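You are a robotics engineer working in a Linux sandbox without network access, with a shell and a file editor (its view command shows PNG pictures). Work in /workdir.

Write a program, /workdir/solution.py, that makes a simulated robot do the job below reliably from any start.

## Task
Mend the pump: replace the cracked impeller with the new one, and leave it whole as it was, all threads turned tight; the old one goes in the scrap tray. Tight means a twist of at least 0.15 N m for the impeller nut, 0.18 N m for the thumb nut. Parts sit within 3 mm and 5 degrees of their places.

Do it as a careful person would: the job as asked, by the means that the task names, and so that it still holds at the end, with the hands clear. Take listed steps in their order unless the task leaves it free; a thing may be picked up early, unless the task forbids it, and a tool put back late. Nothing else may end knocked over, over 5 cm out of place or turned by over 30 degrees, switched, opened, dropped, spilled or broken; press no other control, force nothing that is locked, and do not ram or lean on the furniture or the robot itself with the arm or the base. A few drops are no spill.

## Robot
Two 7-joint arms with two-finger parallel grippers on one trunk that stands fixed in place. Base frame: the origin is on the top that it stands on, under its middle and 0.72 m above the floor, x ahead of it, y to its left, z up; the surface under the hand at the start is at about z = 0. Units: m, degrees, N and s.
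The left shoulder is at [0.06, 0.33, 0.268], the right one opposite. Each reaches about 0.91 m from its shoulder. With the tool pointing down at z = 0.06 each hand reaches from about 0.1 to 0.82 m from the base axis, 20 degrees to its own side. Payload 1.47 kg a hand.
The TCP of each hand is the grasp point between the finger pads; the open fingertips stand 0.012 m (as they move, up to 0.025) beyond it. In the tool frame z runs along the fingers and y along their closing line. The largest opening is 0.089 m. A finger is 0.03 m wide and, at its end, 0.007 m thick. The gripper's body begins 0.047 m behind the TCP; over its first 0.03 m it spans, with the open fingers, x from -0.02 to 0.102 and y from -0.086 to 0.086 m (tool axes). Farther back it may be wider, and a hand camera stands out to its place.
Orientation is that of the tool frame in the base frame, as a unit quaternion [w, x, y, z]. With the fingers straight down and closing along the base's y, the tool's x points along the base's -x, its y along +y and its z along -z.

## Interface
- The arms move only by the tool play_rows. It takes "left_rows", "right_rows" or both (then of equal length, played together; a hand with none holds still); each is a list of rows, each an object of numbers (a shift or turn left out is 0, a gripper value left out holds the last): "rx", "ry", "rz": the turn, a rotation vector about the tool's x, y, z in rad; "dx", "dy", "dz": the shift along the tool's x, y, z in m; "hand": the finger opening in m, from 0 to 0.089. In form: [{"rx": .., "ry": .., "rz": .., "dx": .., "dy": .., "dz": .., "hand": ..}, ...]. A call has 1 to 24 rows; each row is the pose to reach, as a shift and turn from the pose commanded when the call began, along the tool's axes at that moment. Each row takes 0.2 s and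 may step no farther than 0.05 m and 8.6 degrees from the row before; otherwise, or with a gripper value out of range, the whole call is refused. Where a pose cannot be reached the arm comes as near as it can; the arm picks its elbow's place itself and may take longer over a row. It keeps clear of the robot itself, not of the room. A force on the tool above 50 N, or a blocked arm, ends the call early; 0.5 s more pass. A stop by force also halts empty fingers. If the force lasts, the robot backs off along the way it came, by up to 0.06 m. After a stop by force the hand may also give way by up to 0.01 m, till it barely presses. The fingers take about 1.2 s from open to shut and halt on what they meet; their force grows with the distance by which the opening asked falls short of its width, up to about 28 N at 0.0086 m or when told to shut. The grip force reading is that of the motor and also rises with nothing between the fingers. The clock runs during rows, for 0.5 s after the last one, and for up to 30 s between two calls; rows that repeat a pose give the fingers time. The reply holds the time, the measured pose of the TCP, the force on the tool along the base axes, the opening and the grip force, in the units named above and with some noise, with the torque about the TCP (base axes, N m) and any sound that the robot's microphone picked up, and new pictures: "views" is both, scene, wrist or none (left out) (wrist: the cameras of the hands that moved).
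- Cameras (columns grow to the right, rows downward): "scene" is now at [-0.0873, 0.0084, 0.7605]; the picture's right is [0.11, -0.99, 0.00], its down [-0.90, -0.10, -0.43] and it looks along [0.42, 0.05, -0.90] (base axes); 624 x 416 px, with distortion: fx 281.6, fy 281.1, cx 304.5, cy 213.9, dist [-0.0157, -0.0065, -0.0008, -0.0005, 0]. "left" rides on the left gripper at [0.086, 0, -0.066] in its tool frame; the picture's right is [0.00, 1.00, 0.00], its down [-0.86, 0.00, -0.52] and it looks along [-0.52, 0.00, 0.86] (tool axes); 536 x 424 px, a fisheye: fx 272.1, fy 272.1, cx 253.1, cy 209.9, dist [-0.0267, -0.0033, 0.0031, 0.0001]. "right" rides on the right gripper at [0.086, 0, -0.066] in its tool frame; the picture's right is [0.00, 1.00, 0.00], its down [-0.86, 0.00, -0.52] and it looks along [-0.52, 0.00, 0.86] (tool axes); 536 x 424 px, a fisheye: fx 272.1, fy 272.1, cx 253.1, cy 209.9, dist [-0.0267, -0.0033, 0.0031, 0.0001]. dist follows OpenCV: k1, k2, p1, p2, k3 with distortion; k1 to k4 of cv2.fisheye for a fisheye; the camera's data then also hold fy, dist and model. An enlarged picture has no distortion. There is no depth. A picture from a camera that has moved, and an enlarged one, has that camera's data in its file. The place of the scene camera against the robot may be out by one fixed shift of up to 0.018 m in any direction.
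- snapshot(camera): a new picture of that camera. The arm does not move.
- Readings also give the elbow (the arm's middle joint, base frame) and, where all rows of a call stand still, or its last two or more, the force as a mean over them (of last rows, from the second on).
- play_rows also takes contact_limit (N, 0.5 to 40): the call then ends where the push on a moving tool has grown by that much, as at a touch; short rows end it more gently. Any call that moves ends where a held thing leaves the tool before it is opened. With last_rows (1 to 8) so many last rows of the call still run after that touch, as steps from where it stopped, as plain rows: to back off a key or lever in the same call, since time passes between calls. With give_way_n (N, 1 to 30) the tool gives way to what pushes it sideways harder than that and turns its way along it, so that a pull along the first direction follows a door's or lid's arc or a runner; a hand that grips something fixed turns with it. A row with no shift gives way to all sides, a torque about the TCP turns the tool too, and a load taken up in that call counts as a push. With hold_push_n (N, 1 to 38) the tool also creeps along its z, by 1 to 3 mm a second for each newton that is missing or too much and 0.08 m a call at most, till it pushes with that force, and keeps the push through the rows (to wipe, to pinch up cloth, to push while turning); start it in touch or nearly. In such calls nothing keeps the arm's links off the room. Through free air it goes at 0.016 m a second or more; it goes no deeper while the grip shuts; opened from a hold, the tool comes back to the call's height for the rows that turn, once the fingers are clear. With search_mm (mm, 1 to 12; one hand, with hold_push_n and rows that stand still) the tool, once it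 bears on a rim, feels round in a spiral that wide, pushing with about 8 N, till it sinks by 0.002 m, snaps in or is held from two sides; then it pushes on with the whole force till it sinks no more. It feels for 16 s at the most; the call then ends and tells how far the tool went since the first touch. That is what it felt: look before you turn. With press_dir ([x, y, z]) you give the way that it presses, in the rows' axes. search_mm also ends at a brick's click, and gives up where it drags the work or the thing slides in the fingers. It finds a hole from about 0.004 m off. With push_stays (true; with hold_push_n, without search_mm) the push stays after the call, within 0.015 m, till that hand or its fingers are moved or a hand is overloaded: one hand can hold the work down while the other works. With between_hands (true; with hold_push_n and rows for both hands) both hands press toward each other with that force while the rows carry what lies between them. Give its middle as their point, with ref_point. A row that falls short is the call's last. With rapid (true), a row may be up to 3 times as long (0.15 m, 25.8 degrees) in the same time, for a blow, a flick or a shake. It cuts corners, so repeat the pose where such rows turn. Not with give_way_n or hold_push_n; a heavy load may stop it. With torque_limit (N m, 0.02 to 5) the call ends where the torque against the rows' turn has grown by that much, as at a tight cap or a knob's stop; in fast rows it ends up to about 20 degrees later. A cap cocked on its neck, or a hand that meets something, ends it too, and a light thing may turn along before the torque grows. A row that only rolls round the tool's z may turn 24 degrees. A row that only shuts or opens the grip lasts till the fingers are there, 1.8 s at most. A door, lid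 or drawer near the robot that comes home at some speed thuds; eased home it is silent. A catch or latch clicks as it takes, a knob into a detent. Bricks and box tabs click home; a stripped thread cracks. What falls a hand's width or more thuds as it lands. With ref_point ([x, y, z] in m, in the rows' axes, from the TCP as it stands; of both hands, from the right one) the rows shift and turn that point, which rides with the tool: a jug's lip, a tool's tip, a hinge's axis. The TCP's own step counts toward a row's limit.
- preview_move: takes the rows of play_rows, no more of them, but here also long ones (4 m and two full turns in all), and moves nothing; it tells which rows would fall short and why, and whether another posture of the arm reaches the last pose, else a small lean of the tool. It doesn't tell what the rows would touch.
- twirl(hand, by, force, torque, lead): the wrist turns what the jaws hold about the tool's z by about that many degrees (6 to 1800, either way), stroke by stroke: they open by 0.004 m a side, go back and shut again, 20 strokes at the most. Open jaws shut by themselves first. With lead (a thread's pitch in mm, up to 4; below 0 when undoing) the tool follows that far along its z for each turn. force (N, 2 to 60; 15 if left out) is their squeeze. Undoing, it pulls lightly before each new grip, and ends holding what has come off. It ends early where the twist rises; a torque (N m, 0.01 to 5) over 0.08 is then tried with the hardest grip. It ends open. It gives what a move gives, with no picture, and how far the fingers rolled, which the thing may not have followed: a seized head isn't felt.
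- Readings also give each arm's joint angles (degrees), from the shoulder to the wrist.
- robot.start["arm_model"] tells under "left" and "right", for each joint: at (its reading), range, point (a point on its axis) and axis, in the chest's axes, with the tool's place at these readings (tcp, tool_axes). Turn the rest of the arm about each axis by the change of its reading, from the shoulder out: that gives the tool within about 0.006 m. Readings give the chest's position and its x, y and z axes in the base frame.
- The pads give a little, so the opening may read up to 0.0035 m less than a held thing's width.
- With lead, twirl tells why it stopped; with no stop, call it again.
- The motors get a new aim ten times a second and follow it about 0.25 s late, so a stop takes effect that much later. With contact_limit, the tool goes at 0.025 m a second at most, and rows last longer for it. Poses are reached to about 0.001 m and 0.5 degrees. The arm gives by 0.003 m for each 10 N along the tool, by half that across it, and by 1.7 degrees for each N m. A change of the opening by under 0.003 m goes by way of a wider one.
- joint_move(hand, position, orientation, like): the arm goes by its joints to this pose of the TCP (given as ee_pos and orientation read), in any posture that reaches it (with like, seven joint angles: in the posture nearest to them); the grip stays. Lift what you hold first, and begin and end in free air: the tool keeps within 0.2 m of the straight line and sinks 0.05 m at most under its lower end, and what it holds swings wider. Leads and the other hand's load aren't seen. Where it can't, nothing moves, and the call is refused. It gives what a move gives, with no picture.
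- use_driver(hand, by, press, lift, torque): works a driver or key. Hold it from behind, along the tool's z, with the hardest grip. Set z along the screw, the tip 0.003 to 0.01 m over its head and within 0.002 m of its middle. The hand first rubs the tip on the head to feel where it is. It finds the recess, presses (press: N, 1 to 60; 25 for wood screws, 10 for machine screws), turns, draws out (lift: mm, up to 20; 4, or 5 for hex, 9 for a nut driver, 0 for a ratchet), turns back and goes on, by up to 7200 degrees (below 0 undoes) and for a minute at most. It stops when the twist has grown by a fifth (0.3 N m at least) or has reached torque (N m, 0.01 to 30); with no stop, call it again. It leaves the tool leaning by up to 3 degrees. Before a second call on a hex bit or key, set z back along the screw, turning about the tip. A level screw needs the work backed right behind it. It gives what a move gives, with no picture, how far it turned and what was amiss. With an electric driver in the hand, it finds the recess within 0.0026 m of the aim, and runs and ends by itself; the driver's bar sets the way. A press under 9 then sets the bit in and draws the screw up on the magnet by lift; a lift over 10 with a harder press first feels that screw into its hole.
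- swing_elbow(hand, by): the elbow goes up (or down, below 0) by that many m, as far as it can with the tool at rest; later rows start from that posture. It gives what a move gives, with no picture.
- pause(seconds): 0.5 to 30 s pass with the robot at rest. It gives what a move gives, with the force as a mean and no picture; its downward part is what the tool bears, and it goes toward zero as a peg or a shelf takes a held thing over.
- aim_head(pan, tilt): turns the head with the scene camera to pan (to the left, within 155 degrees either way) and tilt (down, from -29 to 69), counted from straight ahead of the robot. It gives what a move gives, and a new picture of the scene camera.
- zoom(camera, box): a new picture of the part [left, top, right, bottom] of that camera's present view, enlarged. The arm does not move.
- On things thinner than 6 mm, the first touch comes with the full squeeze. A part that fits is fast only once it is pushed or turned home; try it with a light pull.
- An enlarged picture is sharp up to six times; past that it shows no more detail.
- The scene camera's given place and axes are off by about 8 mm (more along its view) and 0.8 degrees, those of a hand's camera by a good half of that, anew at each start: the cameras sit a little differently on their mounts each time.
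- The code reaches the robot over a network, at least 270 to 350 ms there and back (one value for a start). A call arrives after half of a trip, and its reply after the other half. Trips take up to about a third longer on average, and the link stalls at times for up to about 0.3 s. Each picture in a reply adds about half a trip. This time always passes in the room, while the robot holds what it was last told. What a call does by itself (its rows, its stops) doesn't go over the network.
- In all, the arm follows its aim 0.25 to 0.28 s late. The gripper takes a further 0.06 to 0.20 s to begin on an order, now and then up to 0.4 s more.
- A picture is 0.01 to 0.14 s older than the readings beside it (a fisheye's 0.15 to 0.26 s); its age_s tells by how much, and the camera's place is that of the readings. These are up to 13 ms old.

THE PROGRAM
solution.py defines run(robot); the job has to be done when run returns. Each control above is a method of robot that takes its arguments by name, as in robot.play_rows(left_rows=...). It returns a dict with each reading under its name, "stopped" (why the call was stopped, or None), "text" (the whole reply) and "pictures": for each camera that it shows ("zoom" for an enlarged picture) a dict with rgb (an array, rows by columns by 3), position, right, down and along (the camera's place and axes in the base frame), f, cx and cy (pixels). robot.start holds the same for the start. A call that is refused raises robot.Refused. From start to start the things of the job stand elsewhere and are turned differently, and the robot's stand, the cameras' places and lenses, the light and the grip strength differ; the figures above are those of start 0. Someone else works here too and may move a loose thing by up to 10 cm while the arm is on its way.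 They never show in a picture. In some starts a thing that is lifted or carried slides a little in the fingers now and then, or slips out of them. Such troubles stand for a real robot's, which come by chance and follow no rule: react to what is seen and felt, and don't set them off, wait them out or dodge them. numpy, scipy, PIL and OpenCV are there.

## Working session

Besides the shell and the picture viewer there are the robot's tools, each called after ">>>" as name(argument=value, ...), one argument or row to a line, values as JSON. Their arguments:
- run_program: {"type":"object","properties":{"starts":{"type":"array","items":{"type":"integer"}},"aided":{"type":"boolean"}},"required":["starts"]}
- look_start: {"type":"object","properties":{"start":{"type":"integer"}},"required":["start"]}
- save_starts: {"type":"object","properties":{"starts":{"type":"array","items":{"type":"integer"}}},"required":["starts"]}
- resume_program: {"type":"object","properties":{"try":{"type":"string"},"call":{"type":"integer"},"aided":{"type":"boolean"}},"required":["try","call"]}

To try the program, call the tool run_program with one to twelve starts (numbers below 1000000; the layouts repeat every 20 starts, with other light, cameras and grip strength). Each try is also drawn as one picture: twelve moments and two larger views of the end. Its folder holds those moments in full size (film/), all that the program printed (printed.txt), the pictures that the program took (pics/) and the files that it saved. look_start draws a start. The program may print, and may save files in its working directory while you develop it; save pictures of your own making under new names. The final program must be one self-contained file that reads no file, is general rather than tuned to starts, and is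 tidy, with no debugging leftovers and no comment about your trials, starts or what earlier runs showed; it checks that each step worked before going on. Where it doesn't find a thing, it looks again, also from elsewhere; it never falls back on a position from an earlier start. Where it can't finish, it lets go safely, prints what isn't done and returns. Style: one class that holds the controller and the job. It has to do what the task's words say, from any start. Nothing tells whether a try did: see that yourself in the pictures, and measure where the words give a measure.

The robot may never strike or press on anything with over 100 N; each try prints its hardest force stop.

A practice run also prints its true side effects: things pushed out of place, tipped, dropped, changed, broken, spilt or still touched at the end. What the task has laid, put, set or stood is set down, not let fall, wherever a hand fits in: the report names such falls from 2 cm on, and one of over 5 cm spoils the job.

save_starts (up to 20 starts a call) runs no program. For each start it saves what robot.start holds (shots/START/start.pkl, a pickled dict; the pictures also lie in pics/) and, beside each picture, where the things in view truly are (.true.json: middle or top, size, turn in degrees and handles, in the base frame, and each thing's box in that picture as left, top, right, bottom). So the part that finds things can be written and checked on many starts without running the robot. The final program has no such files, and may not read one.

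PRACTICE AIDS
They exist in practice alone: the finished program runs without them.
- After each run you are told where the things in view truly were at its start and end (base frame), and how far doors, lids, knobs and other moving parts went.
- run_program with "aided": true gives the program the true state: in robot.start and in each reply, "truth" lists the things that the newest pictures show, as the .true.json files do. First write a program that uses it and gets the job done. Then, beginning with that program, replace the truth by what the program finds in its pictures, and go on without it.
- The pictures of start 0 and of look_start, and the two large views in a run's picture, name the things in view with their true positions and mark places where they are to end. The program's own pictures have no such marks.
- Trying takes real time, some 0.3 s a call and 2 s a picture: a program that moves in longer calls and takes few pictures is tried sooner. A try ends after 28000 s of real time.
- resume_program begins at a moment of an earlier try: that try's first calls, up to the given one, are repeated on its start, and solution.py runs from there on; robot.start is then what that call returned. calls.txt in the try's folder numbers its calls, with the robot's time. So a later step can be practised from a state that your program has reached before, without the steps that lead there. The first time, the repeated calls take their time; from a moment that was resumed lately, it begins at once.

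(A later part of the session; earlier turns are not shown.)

View /workdir/pics/m.png

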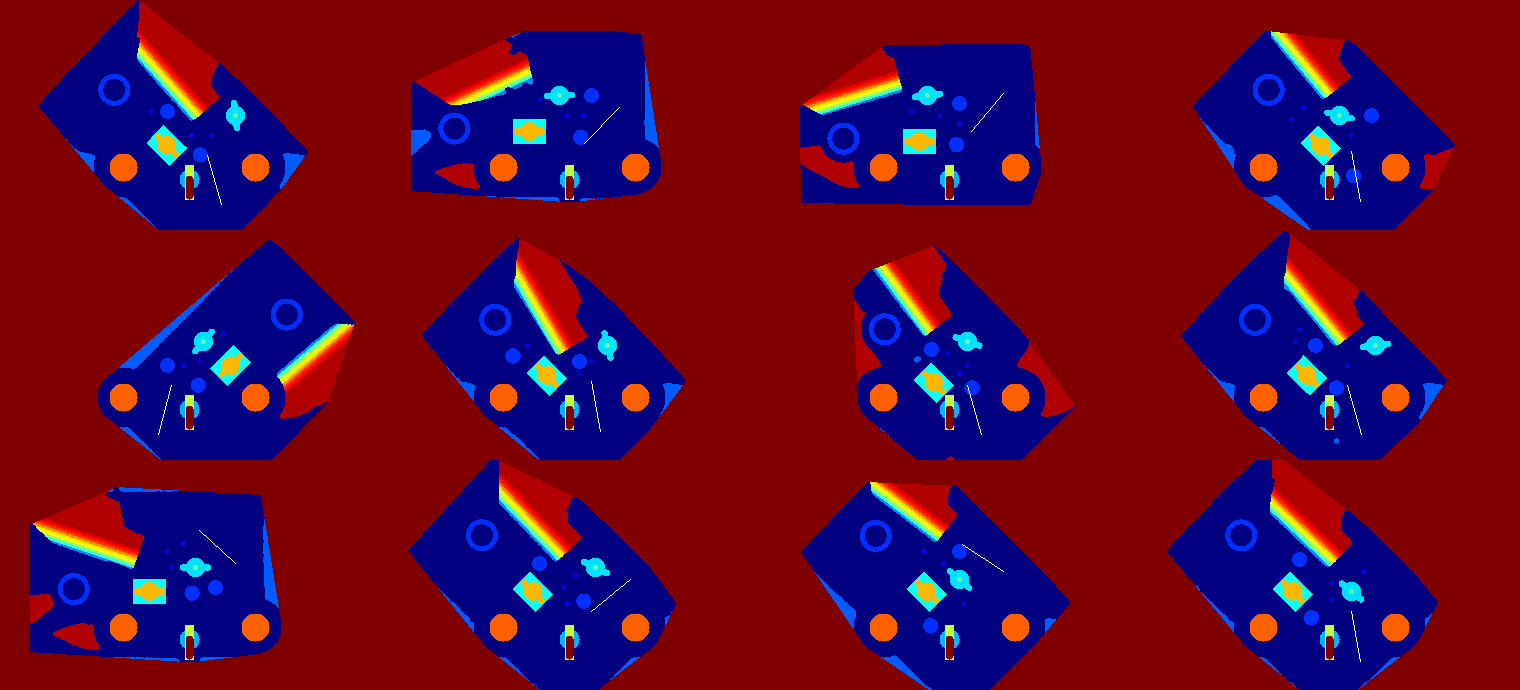

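```bash
cd /workdir && ls && wc -l src/*.py && cat build.sh && cat src/_head.py src/a_geom.py
```

```text
__pycache__
build.sh
cal13.pkl
corr3.npy
dev1.py
e1.py
e2.py
e3.py
e4.py
ed.py
lf.sh
lg.sh
lib.py
mont.py
pics
runs
shots
show.py
solution.py
src
src_v1
src_v2
start0
stub.py
t1.py
t10.py
t11.py
t12.py
t2.py
t3.py
t4.py
t5.py
t6.py
t7.py
t8.py
t9.py
vt.py
   55 src/_dev.py
   51 src/_head.py
   67 src/a_geom.py
  179 src/b_outline.py
   80 src/c_colour.py
 1000 src/d_class.py
 1432 total
cd /workdir; { cat src/_head.py; for f in a_geom b_outline c_colour d_class; do echo; echo; cat src/$f.py; done; [ "$1" = final ] || cat src/_dev.py; } > solution.py; python3 -c "import solution" && python3 -m pyflakes solution.py 2>/dev/null; wc -l solution.py
"""Mend the pump: swap its cracked impeller for the new one and put the old one in the scrap tray."""
import itertools
import re
from types import SimpleNamespace

import cv2
import numpy as np
from scipy.optimize import least_squares, minimize
from scipy.spatial.transform import Rotation

# The robot. Lengths are in m and angles in degrees.
BASES = {"left": np.array([0.06, 0.33]), "right": np.array([0.06, -0.33])}
SHOULDER_Z, WRIST_ABOVE, WRIST_BEHIND = 0.268, 0.2465, 0.076
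LINKS, LINK_BENDS = np.array([0.2977, 0.3512]), np.array([10.16, -12.75])
REACH = (0.212, 0.7)
WRIST_RANGE, WRIST_LIMIT, MOST_TILT = 150, 165, 70
OPEN, WIDE, WIDEST = 0.045, 0.07, 0.089
CAMERA_PLACE = np.array([0.086, 0, -0.066])
CAMERA_AXES = np.array([[0, 1, 0], [-0.856, 0, -0.517], [-0.517, 0, 0.856]])
# Upright cylinders that hold the hand and the forearm: x, y, height of the underside over the TCP, radius.
HAND_DISCS = [(0, side * y, z, radius) for side in (1, -1)
              for y, z, radius in ((0.02, -0.025, 0.016), (0.035, 0.015, 0.02), (0.055, 0.047, 0.026))]
HAND_DISCS += [(0.005, 0, 0.047, 0.026), (0.05, 0, 0.047, 0.022), (0.086, 0, 0.047, 0.025),
               (0, 0, 0.077, 0.045), (0, 0, 0.12, 0.065)]
TILTED_DISCS = [(0.01, 0, -0.1, 0.035), (-0.045, 0.025, -0.1, 0.032), (-0.045, -0.025, -0.1, 0.032),
                (-0.1, 0, -0.08, 0.045), (-0.16, 0, -0.06, 0.048), (-0.21, 0, -0.04, 0.05), (-0.25, 0, -0.03, 0.05),
                (-0.24, 0, 0.01, 0.07), (-0.22, 0.065, 0.04, 0.055), (-0.22, -0.065, 0.04, 0.055)]
ARM_DISCS = np.array([(-0.076, 0.05, 0.19, 0.055), (-0.076, -0.05, 0.19, 0.055), (-0.16, 0, 0.25, 0.07)])

# The parts: finger gap on it, TCP's depth over its foot, height, height of the face that places it,
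# radius of its footprint and of all of it, width of its coloured patch, rise of its foot as it first
# meets its shaft or stud, the least share of its outline that a picture has to show, and its symmetry.
SHAPES = {
    "thumb nut": dict(width=0.027, depth=0.027, height=0.019, face=0.019, radius=0.015, extent=0.018,
                      patch=0.031, entry=0.008, match=0.5, period=1),
    "cap nut": dict(width=0.024, depth=0.028, height=0.021, face=0.012, radius=0.014, extent=0.016,
                    patch=0.026, entry=0.007, match=0.5, period=1),
    "impeller": dict(width=0.022, depth=0.044, height=0.03, face=0.03, radius=0.038, extent=0.04,
                     patch=0.07, entry=0.04, match=0.4, period=120),
    "guard": dict(width=0.024, depth=0.094, height=0.087, face=0.067, radius=0.048, extent=0.075,
                  patch=0.115, entry=0.023, match=0.35, period=180),
    "tray": dict(depth=0.094, height=0.03, radius=0.08, extent=0.085, patch=0.135, period=90),
}
PUMP_TOP, STUD_OFFSET, STUD_NUT_TOP, TRAY_FLOOR = 0.073, 0.063, 0.159, 0.004
MOST_TURNS, SEATED_TWIST, MOST_TWIST = 13, 0.08, 0.4
TRIES = 12

# The map of the bench, and the heights taken for a narrow and a wide unseen patch and for what is beyond the rim.
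CELL = 0.005
GRID = np.stack(np.meshgrid(np.arange(-0.4, 1, CELL), np.arange(-0.95, 0.95, CELL), [0], indexing="ij"), -1)[:, :, 0]
LOW, TALL, WALL = 0.04, 0.28, 9.0
def wrap(angle, period=360):
    """The angle brought to within half a period of zero."""
    return (angle + period / 2) % period - period / 2


def unit(heading):
    return np.array([np.cos(np.radians(heading)), np.sin(np.radians(heading))])


def heading_of(vector):
    return float(np.degrees(np.arctan2(vector[1], vector[0])))


def turned(rotation_vector):
    return Rotation.from_rotvec(rotation_vector, degrees=True).as_matrix()


def project(view, points):
    """Pixel columns and rows of points given in the base frame."""
    x, y, z = np.moveaxis((np.asarray(points) - view["position"]) @ view["axes"], -1, 0)
    z = np.maximum(z, 1e-3)
    a, b = x / z, y / z
    k = view.get("dist")
    if view.get("model") == "fisheye":
        r = np.hypot(a, b) + 1e-12
        t = np.arctan(r)
        scale = t * (1 + k[0] * t**2 + k[1] * t**4 + k[2] * t**6 + k[3] * t**8) / r
        a, b = a * scale, b * scale
    elif k is not None:
        a, b = np.clip(a, -1.6, 1.6), np.clip(b, -1.2, 1.2)
        r2 = a * a + b * b
        scale = 1 + k[0] * r2 + k[1] * r2**2 + k[4] * r2**3
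        a, b = (a * scale + 2 * k[2] * a * b + k[3] * (r2 + 2 * a * a),
                b * scale + 2 * k[3] * a * b + k[2] * (r2 + 2 * b * b))
    return np.stack([view["cx"] + view["f"] * a, view["cy"] + view["fy"] * b], -1)


def rays_through(view, pixels):
    pixels = np.asarray(pixels, float)
    lens = np.array([[view["f"], 0, view["cx"]], [0, view["fy"], view["cy"]], [0, 0, 1]])
    undistort = cv2.fisheye.undistortPoints if view.get("model") == "fisheye" else cv2.undistortPoints
    flat = undistort(pixels.reshape(-1, 1, 2), lens, np.array(view.get("dist", [0] * 5), float))
    return flat.reshape(pixels.shape) @ view["axes"][:, :2].T + view["axes"][:, 2]


def on_plane(view, pixels, z):
    """Where the rays through pixels meet the level plane at height z."""
    rays = rays_through(view, pixels)
    return view["position"] + rays * (z - view["position"][2]) / np.minimum(rays[..., 2:], -1e-3)


def meeting_point(views, pixels):
    """The point nearest to the rays through one pixel of each view."""
    across = [np.eye(3) - np.outer(ray, ray) / (ray @ ray) for ray in map(rays_through, views, pixels)]
    return np.linalg.solve(sum(across), sum(matrix @ view["position"] for matrix, view in zip(across, views)))


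def sample(image, pixels):
    """Picture values at an array of pixels; zero outside the picture."""
    grid = pixels.reshape(-1, pixels.shape[-2], 2).astype(np.float32)
    return cv2.remap(image, grid, None, cv2.INTER_LINEAR).reshape(pixels.shape[:-1] + image.shape[2:])


def centroid(shape):
    """The middle of a polygon, or of what is drawn on a canvas."""
    moments = cv2.moments(shape)
    return np.array([moments["m10"], moments["m01"]]) / max(moments["m00"], 1e-12)
```

```bash
cd /workdir && cat src/b_outline.py src/c_colour.py src/_dev.py
```

```text
def arc(radius, z, middle=0, span=360, x=0):
    angles = np.linspace(middle - span / 2, middle + span / 2, int(span / 10) + 1)
    return np.column_stack([(radius * unit(angles)).T + [x, 0], np.full(len(angles), z)])


def chain(corners, pieces):
    return [np.linspace(a, b, pieces + 3)[1:-1] for a, b in zip(corners[:-1], corners[1:])]


def lathed(profile):
    """Points of a convex turned shape, given as (radius, z) pairs."""
    return np.concatenate([arc(radius, z) for radius, z in profile])


def blades():
    """For each blade of an impeller, its two sides and its rim."""
    t = np.linspace(-1, 1, 9)
    edges = [*chain([[12, 8.9, 16], [25, 17.9, 15.4]], 5), *chain([[12, -8.9, 3], [25, -17.9, 3.6]], 5),
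             np.column_stack([36.2 - 3.2 * t * t, 15 * t, 9.5 + 4.1 * t])]
    return [[edge @ turned([0, 0, angle]) for edge in edges] for angle in (0, 120, 240)]


def solid(shape):
    """A part as convex pieces, in mm in its own frame."""
    if shape == "thumb nut":
        return [lathed([(13.8, 5.5), (13.8, 19)]), lathed([(8, 0), (8, 6)])]
    if shape == "cap nut":
        return [lathed([(12.5, 0), (12.5, 12), (9.8, 17), (6.6, 19.5), (3, 21)])]
    if shape == "tray":
        return [np.array(list(itertools.product((-58, 58), (-58, 58), (0, 30))))]
    if shape == "impeller":
        return [lathed([(11.7, 0), (11.7, 30)])] + [np.vstack([*edges, [0, 0, 9.5]]) for edges in blades()]
    return [lathed([(45, 0), (45, 67)]), lathed([(12, 67), (12, 87)]),
            np.array(list(itertools.product((-77, 77), (-13, 13), (63, 67))))]


def silhouette(points, eye):
    """The contour of a convex piece, seen from an eye above it."""
    shadow = (points[:, :2] - eye[:2]) / (eye[2] - points[:, 2:])
    order = cv2.convexHull(shadow.astype(np.float32), returnPoints=False)[:, 0]
    return points[np.r_[order, order[0]]]


def outline(shape, eye):
    """Edges of a part seen from the eye, in mm in its own frame: the round ones, and those that show its turn."""
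    front = heading_of(eye)
    if shape == "thumb nut":
        return [silhouette(solid(shape)[0], eye), arc(13.8, 19, front, 160), arc(4.5, 19)], []
    if shape == "cap nut":
        return [silhouette(solid(shape)[0], eye), arc(11.6, 12, front, 140)], []
    if shape == "impeller":
        bore = chain([[*(6.2 * unit(a)), 30] for a in range(0, 361, 60)], 6)
        return [arc(11.7, 30), arc(5.7, 30)], sum(blades(), bore)
    ears = [arc(5, 67, x=63), *chain([[48, 13, 67], [73, 13, 67]], 8), *chain([[48, -13, 67], [73, -13, 67]], 8),
            *chain([[77, -9, 67], [77, 9, 67]], 6)]
    return [arc(45, 67), arc(41, 67), arc(11, 86.5)], ears + [line * [-1, 1, 1] for line in ears]


def placed(pose, points):
    """Points of a part in the base frame; a pose is x, y, z, turn and the leans about x and y."""
    return points @ (turned([pose[4], pose[5], 0]) @ turned([0, 0, pose[3]])).T + pose[:3]


def edge_pieces(lines):
    return np.concatenate([np.stack([line[:-1], line[1:]], 1) for line in lines]) / 1000


def edge_pixels(view, pieces):
    """Middles and normals of edge pieces in the picture."""
    ends = project(view, pieces)
    along = ends[..., 1, :] - ends[..., 0, :]
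    along /= np.linalg.norm(along, axis=-1, keepdims=True) + 1e-9
    return ends.mean(-2), along[..., ::-1] * [1, -1]


def contrast(image, pixels, normals, width):
    """How much the colour changes across each pixel along its normal."""
    a, b = sample(image, pixels + width * normals), sample(image, pixels - width * normals)
    inside = (np.abs(pixels / image.shape[1::-1] - 0.5) < 0.5 - (width + 2) / image.shape[0]).all(-1)
    return np.linalg.norm(a - b, axis=-1) * inside


def fit_outline(view, shape, guess, reach, sweep):
    """Lay a part's outline on the edges of a close picture.

    The place is sought within reach of the guess and the turn within sweep of it. Returns the
    pose and the share of the outline that lies on an edge.
    """
    pose = np.array([*guess, 0, 0], float)
    mm = view["f"] / max((pose[:3] - view["position"]) @ view["axes"][:, 2], 0.05) / 1000
    tones = np.log(view["rgb"].astype(np.float32) + 25)

    def edges():
        eye = (view["position"] - pose[:3]) @ (placed(pose, np.eye(3)) - pose[:3]).T
        return outline(shape, eye * 1000)

    soft = cv2.GaussianBlur(tones, (0, 0), max(0.35 * mm, 1))

    def best(candidates):
        pixels, normals = edge_pixels(view, candidates)
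        return np.argmax(np.tanh(contrast(soft, pixels, normals, max(0.6 * mm, 1.5)) / 0.4).mean(-1))

    steps = np.arange(-reach, reach + 1e-4, 0.001)
    shifts = np.array([[x, y, 0] for x in steps for y in steps])
    round_edges, marks = edges()
    pose[:3] += shifts[best(placed(pose, edge_pieces(round_edges)) + shifts[:, None, None])]
    if marks:
        turns = np.arange(-sweep, sweep + 0.5)
        pose[3] += turns[best(np.array([placed(pose + [0, 0, 0, t, 0, 0], edge_pieces(marks)) for t in turns]))]

    sharp = cv2.GaussianBlur(tones, (0, 0), max(0.1 * mm, 0.8))
    scale = np.array([0.001, 0.001, 0.001, bool(marks), 1, 1])
    for window in (1.5, 1.0, 0.7, 0.7):
        round_edges, marks = edges()
        pieces = edge_pieces(round_edges[:1 if shape == "impeller" else None] + marks)
        pixels, normals = edge_pixels(view, placed(pose, pieces))
        offsets = np.linspace(-1, 1, 31) * max(window * mm, 3)
        strength = contrast(sharp, pixels[:, None] + offsets[:, None] * normals[:, None], normals[:, None],
                            max(0.15 * mm, 1))
        peak = strength.argmax(1)
        weight = np.tanh(strength.max(1) / 0.3) * (peak > 0) * (peak < 30)
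        found = pixels + offsets[peak, None] * normals

        def misses(change):
            moved = project(view, placed(pose + change * scale, pieces)).mean(1)
            return ((moved - found) * normals).sum(1) / mm

        change = least_squares(lambda c: np.r_[weight * misses(c), 0.02 * c], np.zeros(6),
                               loss="soft_l1", f_scale=0.1).x
        on_edge = (np.abs(misses(change)) < max(0.35, 1.2 / mm)) & (weight > 0.25)
        pose = pose + change * scale
    return pose, on_edge.mean()


def fit_solid(seen, shape, floors):
    """How a part lies, from its coloured patch in several views and the heights of what it may rest on.

    Returns the middle of its foot, its axes, and how well that fits.
    """
    centre = np.array([0, 0, SHAPES[shape]["height"] / 2])
    pieces = [piece / 1000 - centre for piece in solid(shape)]
    views = [patch.view for patch in seen]
    place = meeting_point(views, [patch.pixel for patch in seen])
    scales = [40 / np.ptp(patch.contour, axis=0).max() for patch in seen]

    def drawn(polygons, middle, scale):
        canvas = np.zeros((64, 64), np.uint8)
        for polygon in polygons:
            corners = np.rint(16 * ((polygon - middle) * scale + 32)).astype(np.int32)
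            cv2.fillPoly(canvas, [corners], 255, cv2.LINE_AA, 4)
        return canvas

    masks = [drawn([patch.contour], patch.pixel, scale) for patch, scale in zip(seen, scales)]

    def compare(angles):
        axes = Rotation.from_euler("ZYZ", angles, degrees=True).as_matrix()
        overlaps, pixels = [], []
        for patch, scale, mask in zip(seen, scales, masks):
            hulls = [cv2.convexHull(project(patch.view, piece @ axes.T + place).astype(np.float32)) for piece in pieces]
            rough = drawn(hulls, patch.pixel, scale)
            shift = (centroid(rough) - 32) / scale
            model = drawn(hulls, patch.pixel + shift, scale * np.sqrt(mask.sum() / (rough.sum() + 1)).clip(0.88, 1.05))
            overlaps.append(np.minimum(model, mask).sum() / np.maximum(model, mask).sum())
            pixels.append(project(patch.view, place) - shift)
        middle = meeting_point(views, pixels)
        hovering = np.abs(middle[2] + (np.vstack(pieces) @ axes[2]).min() - np.array(floors)).min()
        unlikely = 0.05 * min(hovering / 0.005, 1)**2 + 0.02 * min(abs(wrap(angles[1], 90)) / 20, 1)
        return middle - axes @ centre, axes, np.mean(overlaps) - unlikely, overlaps

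    def misfit(angles):
        return -compare(angles)[2]

    starts = [min(itertools.product(range(0, 360, 20), [lean], range(0, SHAPES[shape]["period"], 20)), key=misfit)
              for lean in np.linspace(0, 180, 9)]
    fits = [minimize(misfit, start, method="Nelder-Mead",
                     options=dict(initial_simplex=start + 10 * np.eye(4, 3), xatol=0.5, maxfev=80)) for start in starts]
    foot, axes, score, overlaps = compare(min(fits, key=lambda fit: fit.fun).x)
    unhidden = [patch for patch, overlap in zip(seen, overlaps) if overlap > min(*overlaps, 0.84)]
    return fit_solid(unhidden, shape, floors) if 2 <= len(unhidden) < len(seen) else (foot, axes, score)
def tones(view):
    """Log brightness, red against green, and blue against green, for each pixel."""
    red, green, blue = cv2.split(np.log(cv2.GaussianBlur(view["rgb"].astype(np.float32), (0, 0), 0.8) + 4))
    return cv2.merge([(red + green + blue) / 3, red - green, blue - green])


def coloured(tone, colour):
    """Which pixels have the colour; their tones are counted from those of the bench."""
    light, red, blue = np.moveaxis(tone, -1, 0)
    if colour == "bench":
        return (np.abs(blue - red) < 0.065) & (np.abs(blue + red) < 0.05) & (light > -0.9) & (light < 0.35)
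    if colour == "white":
        return (np.abs(red - 0.03) < 0.11) & (np.abs(blue + 0.04) < 0.12)
    if colour == "blue":
        return (red < -0.2) & (blue > 0.22)
    if colour == "brass":
        return (blue < np.where(light > 0.3, -0.25, -0.48)) & (red > -0.12) & (red < 0.42)
    if colour == "red":
        return (red > 0.55) & (blue > -0.45)
    if colour == "tan":
        return (np.abs(red - 0.22) < 0.13) & (np.abs(blue + 0.38) < 0.18)
    return (red > 0.5) & (blue < -0.5)


def disc(radius):
    return cv2.getStructuringElement(cv2.MORPH_ELLIPSE, (2 * radius + 1,) * 2)


def over_surround(values, span):
    """By how much each pixel's value exceeds the usual one round it, for values within span of zero."""
    steps = np.clip(128 + 128 * values / span, 0, 255).astype(np.uint8)
    return values - (cv2.medianBlur(steps, 131) - 127.5) * span / 128


def patches(view, colour, z, width):
    """Patches of the colour that suit a thing of that width at height z, with the share of bench round each."""
    tone = view["tone"]
    core = coloured(tone, colour)
    masks = [core]
    if colour == "white":
        # Only its lit faces are brighter than the bench; the others are merely a little warmer.
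        warmth = over_surround(cv2.GaussianBlur(tone[..., 1] - tone[..., 2], (0, 0), 1), 0.25)
        shaded = core & (warmth > 0.045) & (tone[..., 0] > -0.6)
        core = core & (over_surround(tone[..., 0], 1.5) > 0.17) & (tone[..., 0] > -0.08)
        masks = [core | shaded, core]
    bench = coloured(tone, "bench")
    found = []
    for mask in masks:
        mask = cv2.morphologyEx(mask.astype(np.uint8), cv2.MORPH_CLOSE, disc(2))
        for contour in cv2.findContours(mask, cv2.RETR_EXTERNAL, cv2.CHAIN_APPROX_NONE)[0]:
            rim = cv2.convexHull(on_plane(view, contour, z)[..., :2].astype(np.float32))
            place = np.array([*centroid(rim), z])
            if (0.4 < cv2.contourArea(rim) / (np.pi / 4 * width**2) < 2.6
                    and all(np.linalg.norm(place - other.place) > width / 3 for other in found)):
                patch = cv2.drawContours(np.zeros_like(mask), [contour], 0, 1, -1)
                surround = cv2.dilate(patch, disc(9)) > cv2.dilate(patch, disc(4))
                if core[patch > 0].mean() > 0.25:
                    found.append(SimpleNamespace(view=view, contour=contour[:, 0], pixel=centroid(contour),
                                                 place=place, on_bench=bench[surround].mean()))
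    return found


def three_bladed(patch):
    """Whether the brightness rises and falls three times round a point near the patch's middle."""
    angles = np.arange(0, 360, 10)
    steps = np.arange(-0.012, 0.013, 0.003)
    ring = np.column_stack([(0.026 * unit(angles)).T + patch.place[:2], np.full(len(angles), 0.01)])
    light = sample(patch.view["tone"], project(patch.view, [ring + [x, y, 0] for x in steps for y in steps]))[..., 0]
    swing = np.abs((light * np.exp(3j * np.radians(angles))).mean(1))
    return bool(np.any((2 * swing**2 > 0.5 * light.var(1)) & (swing > 0.07)))


def pump_in(view):
    """The places of the two thumb nuts with the guard between them, or None."""
    nuts = [patch.place[:2] for patch in patches(view, "brass", 0.155, 0.029)]
    guards = [patch.place[:2] for patch in patches(view, "blue", 0.13, 0.11)]
    pairs = [(abs(np.linalg.norm(a - b) - 0.126) + np.linalg.norm((a + b) / 2 - guard) / 2, a, b)
             for i, a in enumerate(nuts) for b in nuts[:i] for guard in guards]
    miss, a, b = min(pairs, key=lambda pair: pair[0], default=(1, None, None))
    return np.array([a, b]) if miss < 0.02 else None


# ---- DEV ----
import sys, pickle, time, traceback
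np.set_printoptions(precision=1, suppress=True, linewidth=200)
FITS = []; CAP = 1600
_fit = fit_outline
def fit_outline(view, shape, guess, *a, **k):
    pose, share = _fit(view, shape, guess, *a, **k)
    v = {x: y for x, y in view.items() if x != 'rgb'}; v['jpg'] = cv2.imencode('.jpg', view['rgb'], [1, 97])[1]
    FITS.append((v, shape, np.array(guess), a, k, pose, share))
    print('   FIT', len(FITS) - 1, shape, 'at', pose[:3] * 1000, 'd', (pose[:3] - guess[:3]) * 1000, pose[3:], 'q %.2f' % share)
    return pose, share
_solid = fit_solid
LIES = []
def fit_solid(seen, shape, floors):
    foot, axes, q = _solid(seen, shape, floors)
    LIES.append((shape, [(dict({x: y for x, y in p.view.items() if x not in ('rgb', 'tone')}, jpg=cv2.imencode('.jpg', p.view['rgb'], [1, 97])[1]), p.contour) for p in seen], foot, axes, q, Dev.truth.copy()))
    print('   LIE', len(LIES) - 1, shape, len(seen), 'foot', foot * 1000, 'lean %.0f head %.0f q %.2f' % (np.degrees(np.arccos(axes[2, 2].clip(-1, 1))), heading_of(axes[:, 2]), q), [(t['centre'], t.get('tilt')) for n, t in Dev.truth.items() if n.split()[-1] == shape.split()[-1]])
    return foot, axes, q
class Dev(PumpRepair):
    truth = {}
    n = 0
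    def command(self, name, **k):
        try: r = super().command(name, **k)
        except RuntimeError as e: print('   REFUSED', name, k, e); raise
        self.n += 1
        if self.reading['time_s'] > CAP: raise ValueError('time cap')
        if r.get('truth'): Dev.truth = {'%d %s' % (i, t['name']): t for i, t in enumerate(r['truth'])}
        rows = [v for a, v in k.items() if a.endswith('_rows')]
        kk = {a: v for a, v in k.items() if not a.endswith('_rows') and a not in ('orientation', 'like', 'box', 'hand', 'position', 'camera', 'seconds')}
        if rows: kk['rows'] = '%d g%s %s' % (len(rows[0]), rows[0][0].get('hand'), np.array([rows[0][-1].get(x, 0) * s for x, s in (('dx', 1000), ('dy', 1000), ('dz', 1000), ('rz', -57.3), ('ry', 57.3))])[:5 if rows[0][-1].get('ry') else 4])
        extra = [l for l in r['text'].split('\n') if not l.startswith(('time_s', 'left_', 'right_', 'chest', 'head pan')) and 'joints allow' not in l and 'picture' not in l]
        h = self.hand; R = self.reading
        st = '' if not h or name in ('zoom', 'snapshot', 'preview_move') else '%s %s yaw %.0f F %s Tz %s gap %.1f' % (h[0], self.tcp * 1000, heading_of(self.tool_axes()[:, 0]), R[h + '_ft_force'], R[h + '_ft_torque'][2], self.gap * 1000)
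        if name == 'joint_move': st += ' q %s' % np.array(R[k['hand'] + '_joint angles']).astype(int)
        print('[%d] %.0f' % (self.n, R['time_s']), '<'.join(f.name for f in traceback.extract_stack()[-2:-5:-1]), kk or '', st, r['stopped'] or '', [x for x in extra if x != r['stopped']] or '')
        if name == 'zoom' and self.held: print('   TRUE in hand', [(t['name'], (t['centre'] - self.tcp) * 1000, t.get('tilt')) for t in r.get('truth', []) if np.linalg.norm(t.get('centre', 9) - self.tcp) < .06])
        return r
    def attempt(self, label, step, args):
        state = {k: v for k, v in self.__dict__.items() if k not in ('robot', 'views', 'room', 'reading')}
        pickle.dump(state, open('state_%03d.pkl' % self.n, 'wb'))
        print('STEP', label, 'call', self.n)
        ok = super().attempt(label, step, args)
        if self.levels is not None and 'take off the cr' in label or 'find the new' in label or not ok:
            h = sum((r == 0) * 1. for r in self.room) if self.room is not None else self.bare * 1.
            cv2.imwrite('map_%03d.png' % self.n, cv2.applyColorMap((h / h.max() * 255).astype(np.uint8)[::-1, ::-1], 2))
        return ok
def run(robot):
    out = sys.stdout; sys.stdout = open('log.txt', 'w', buffering=1); t = time.process_time()
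    try: Dev(robot).run()
    except Exception: print(traceback.format_exc())
    finally:
        pickle.dump(FITS, open('fits.pkl', 'wb')); pickle.dump(LIES, open('lies.pkl', 'wb')); print('cwd', __import__('os').getcwd(), file=open('cwd.txt', 'w')); sys.stdout = out
        L = open('log.txt').read().split('\n'); print('\n'.join([L[-2][:60] or L[-3]]), 'troubles', sum(l.startswith('Trouble') for l in L))
```

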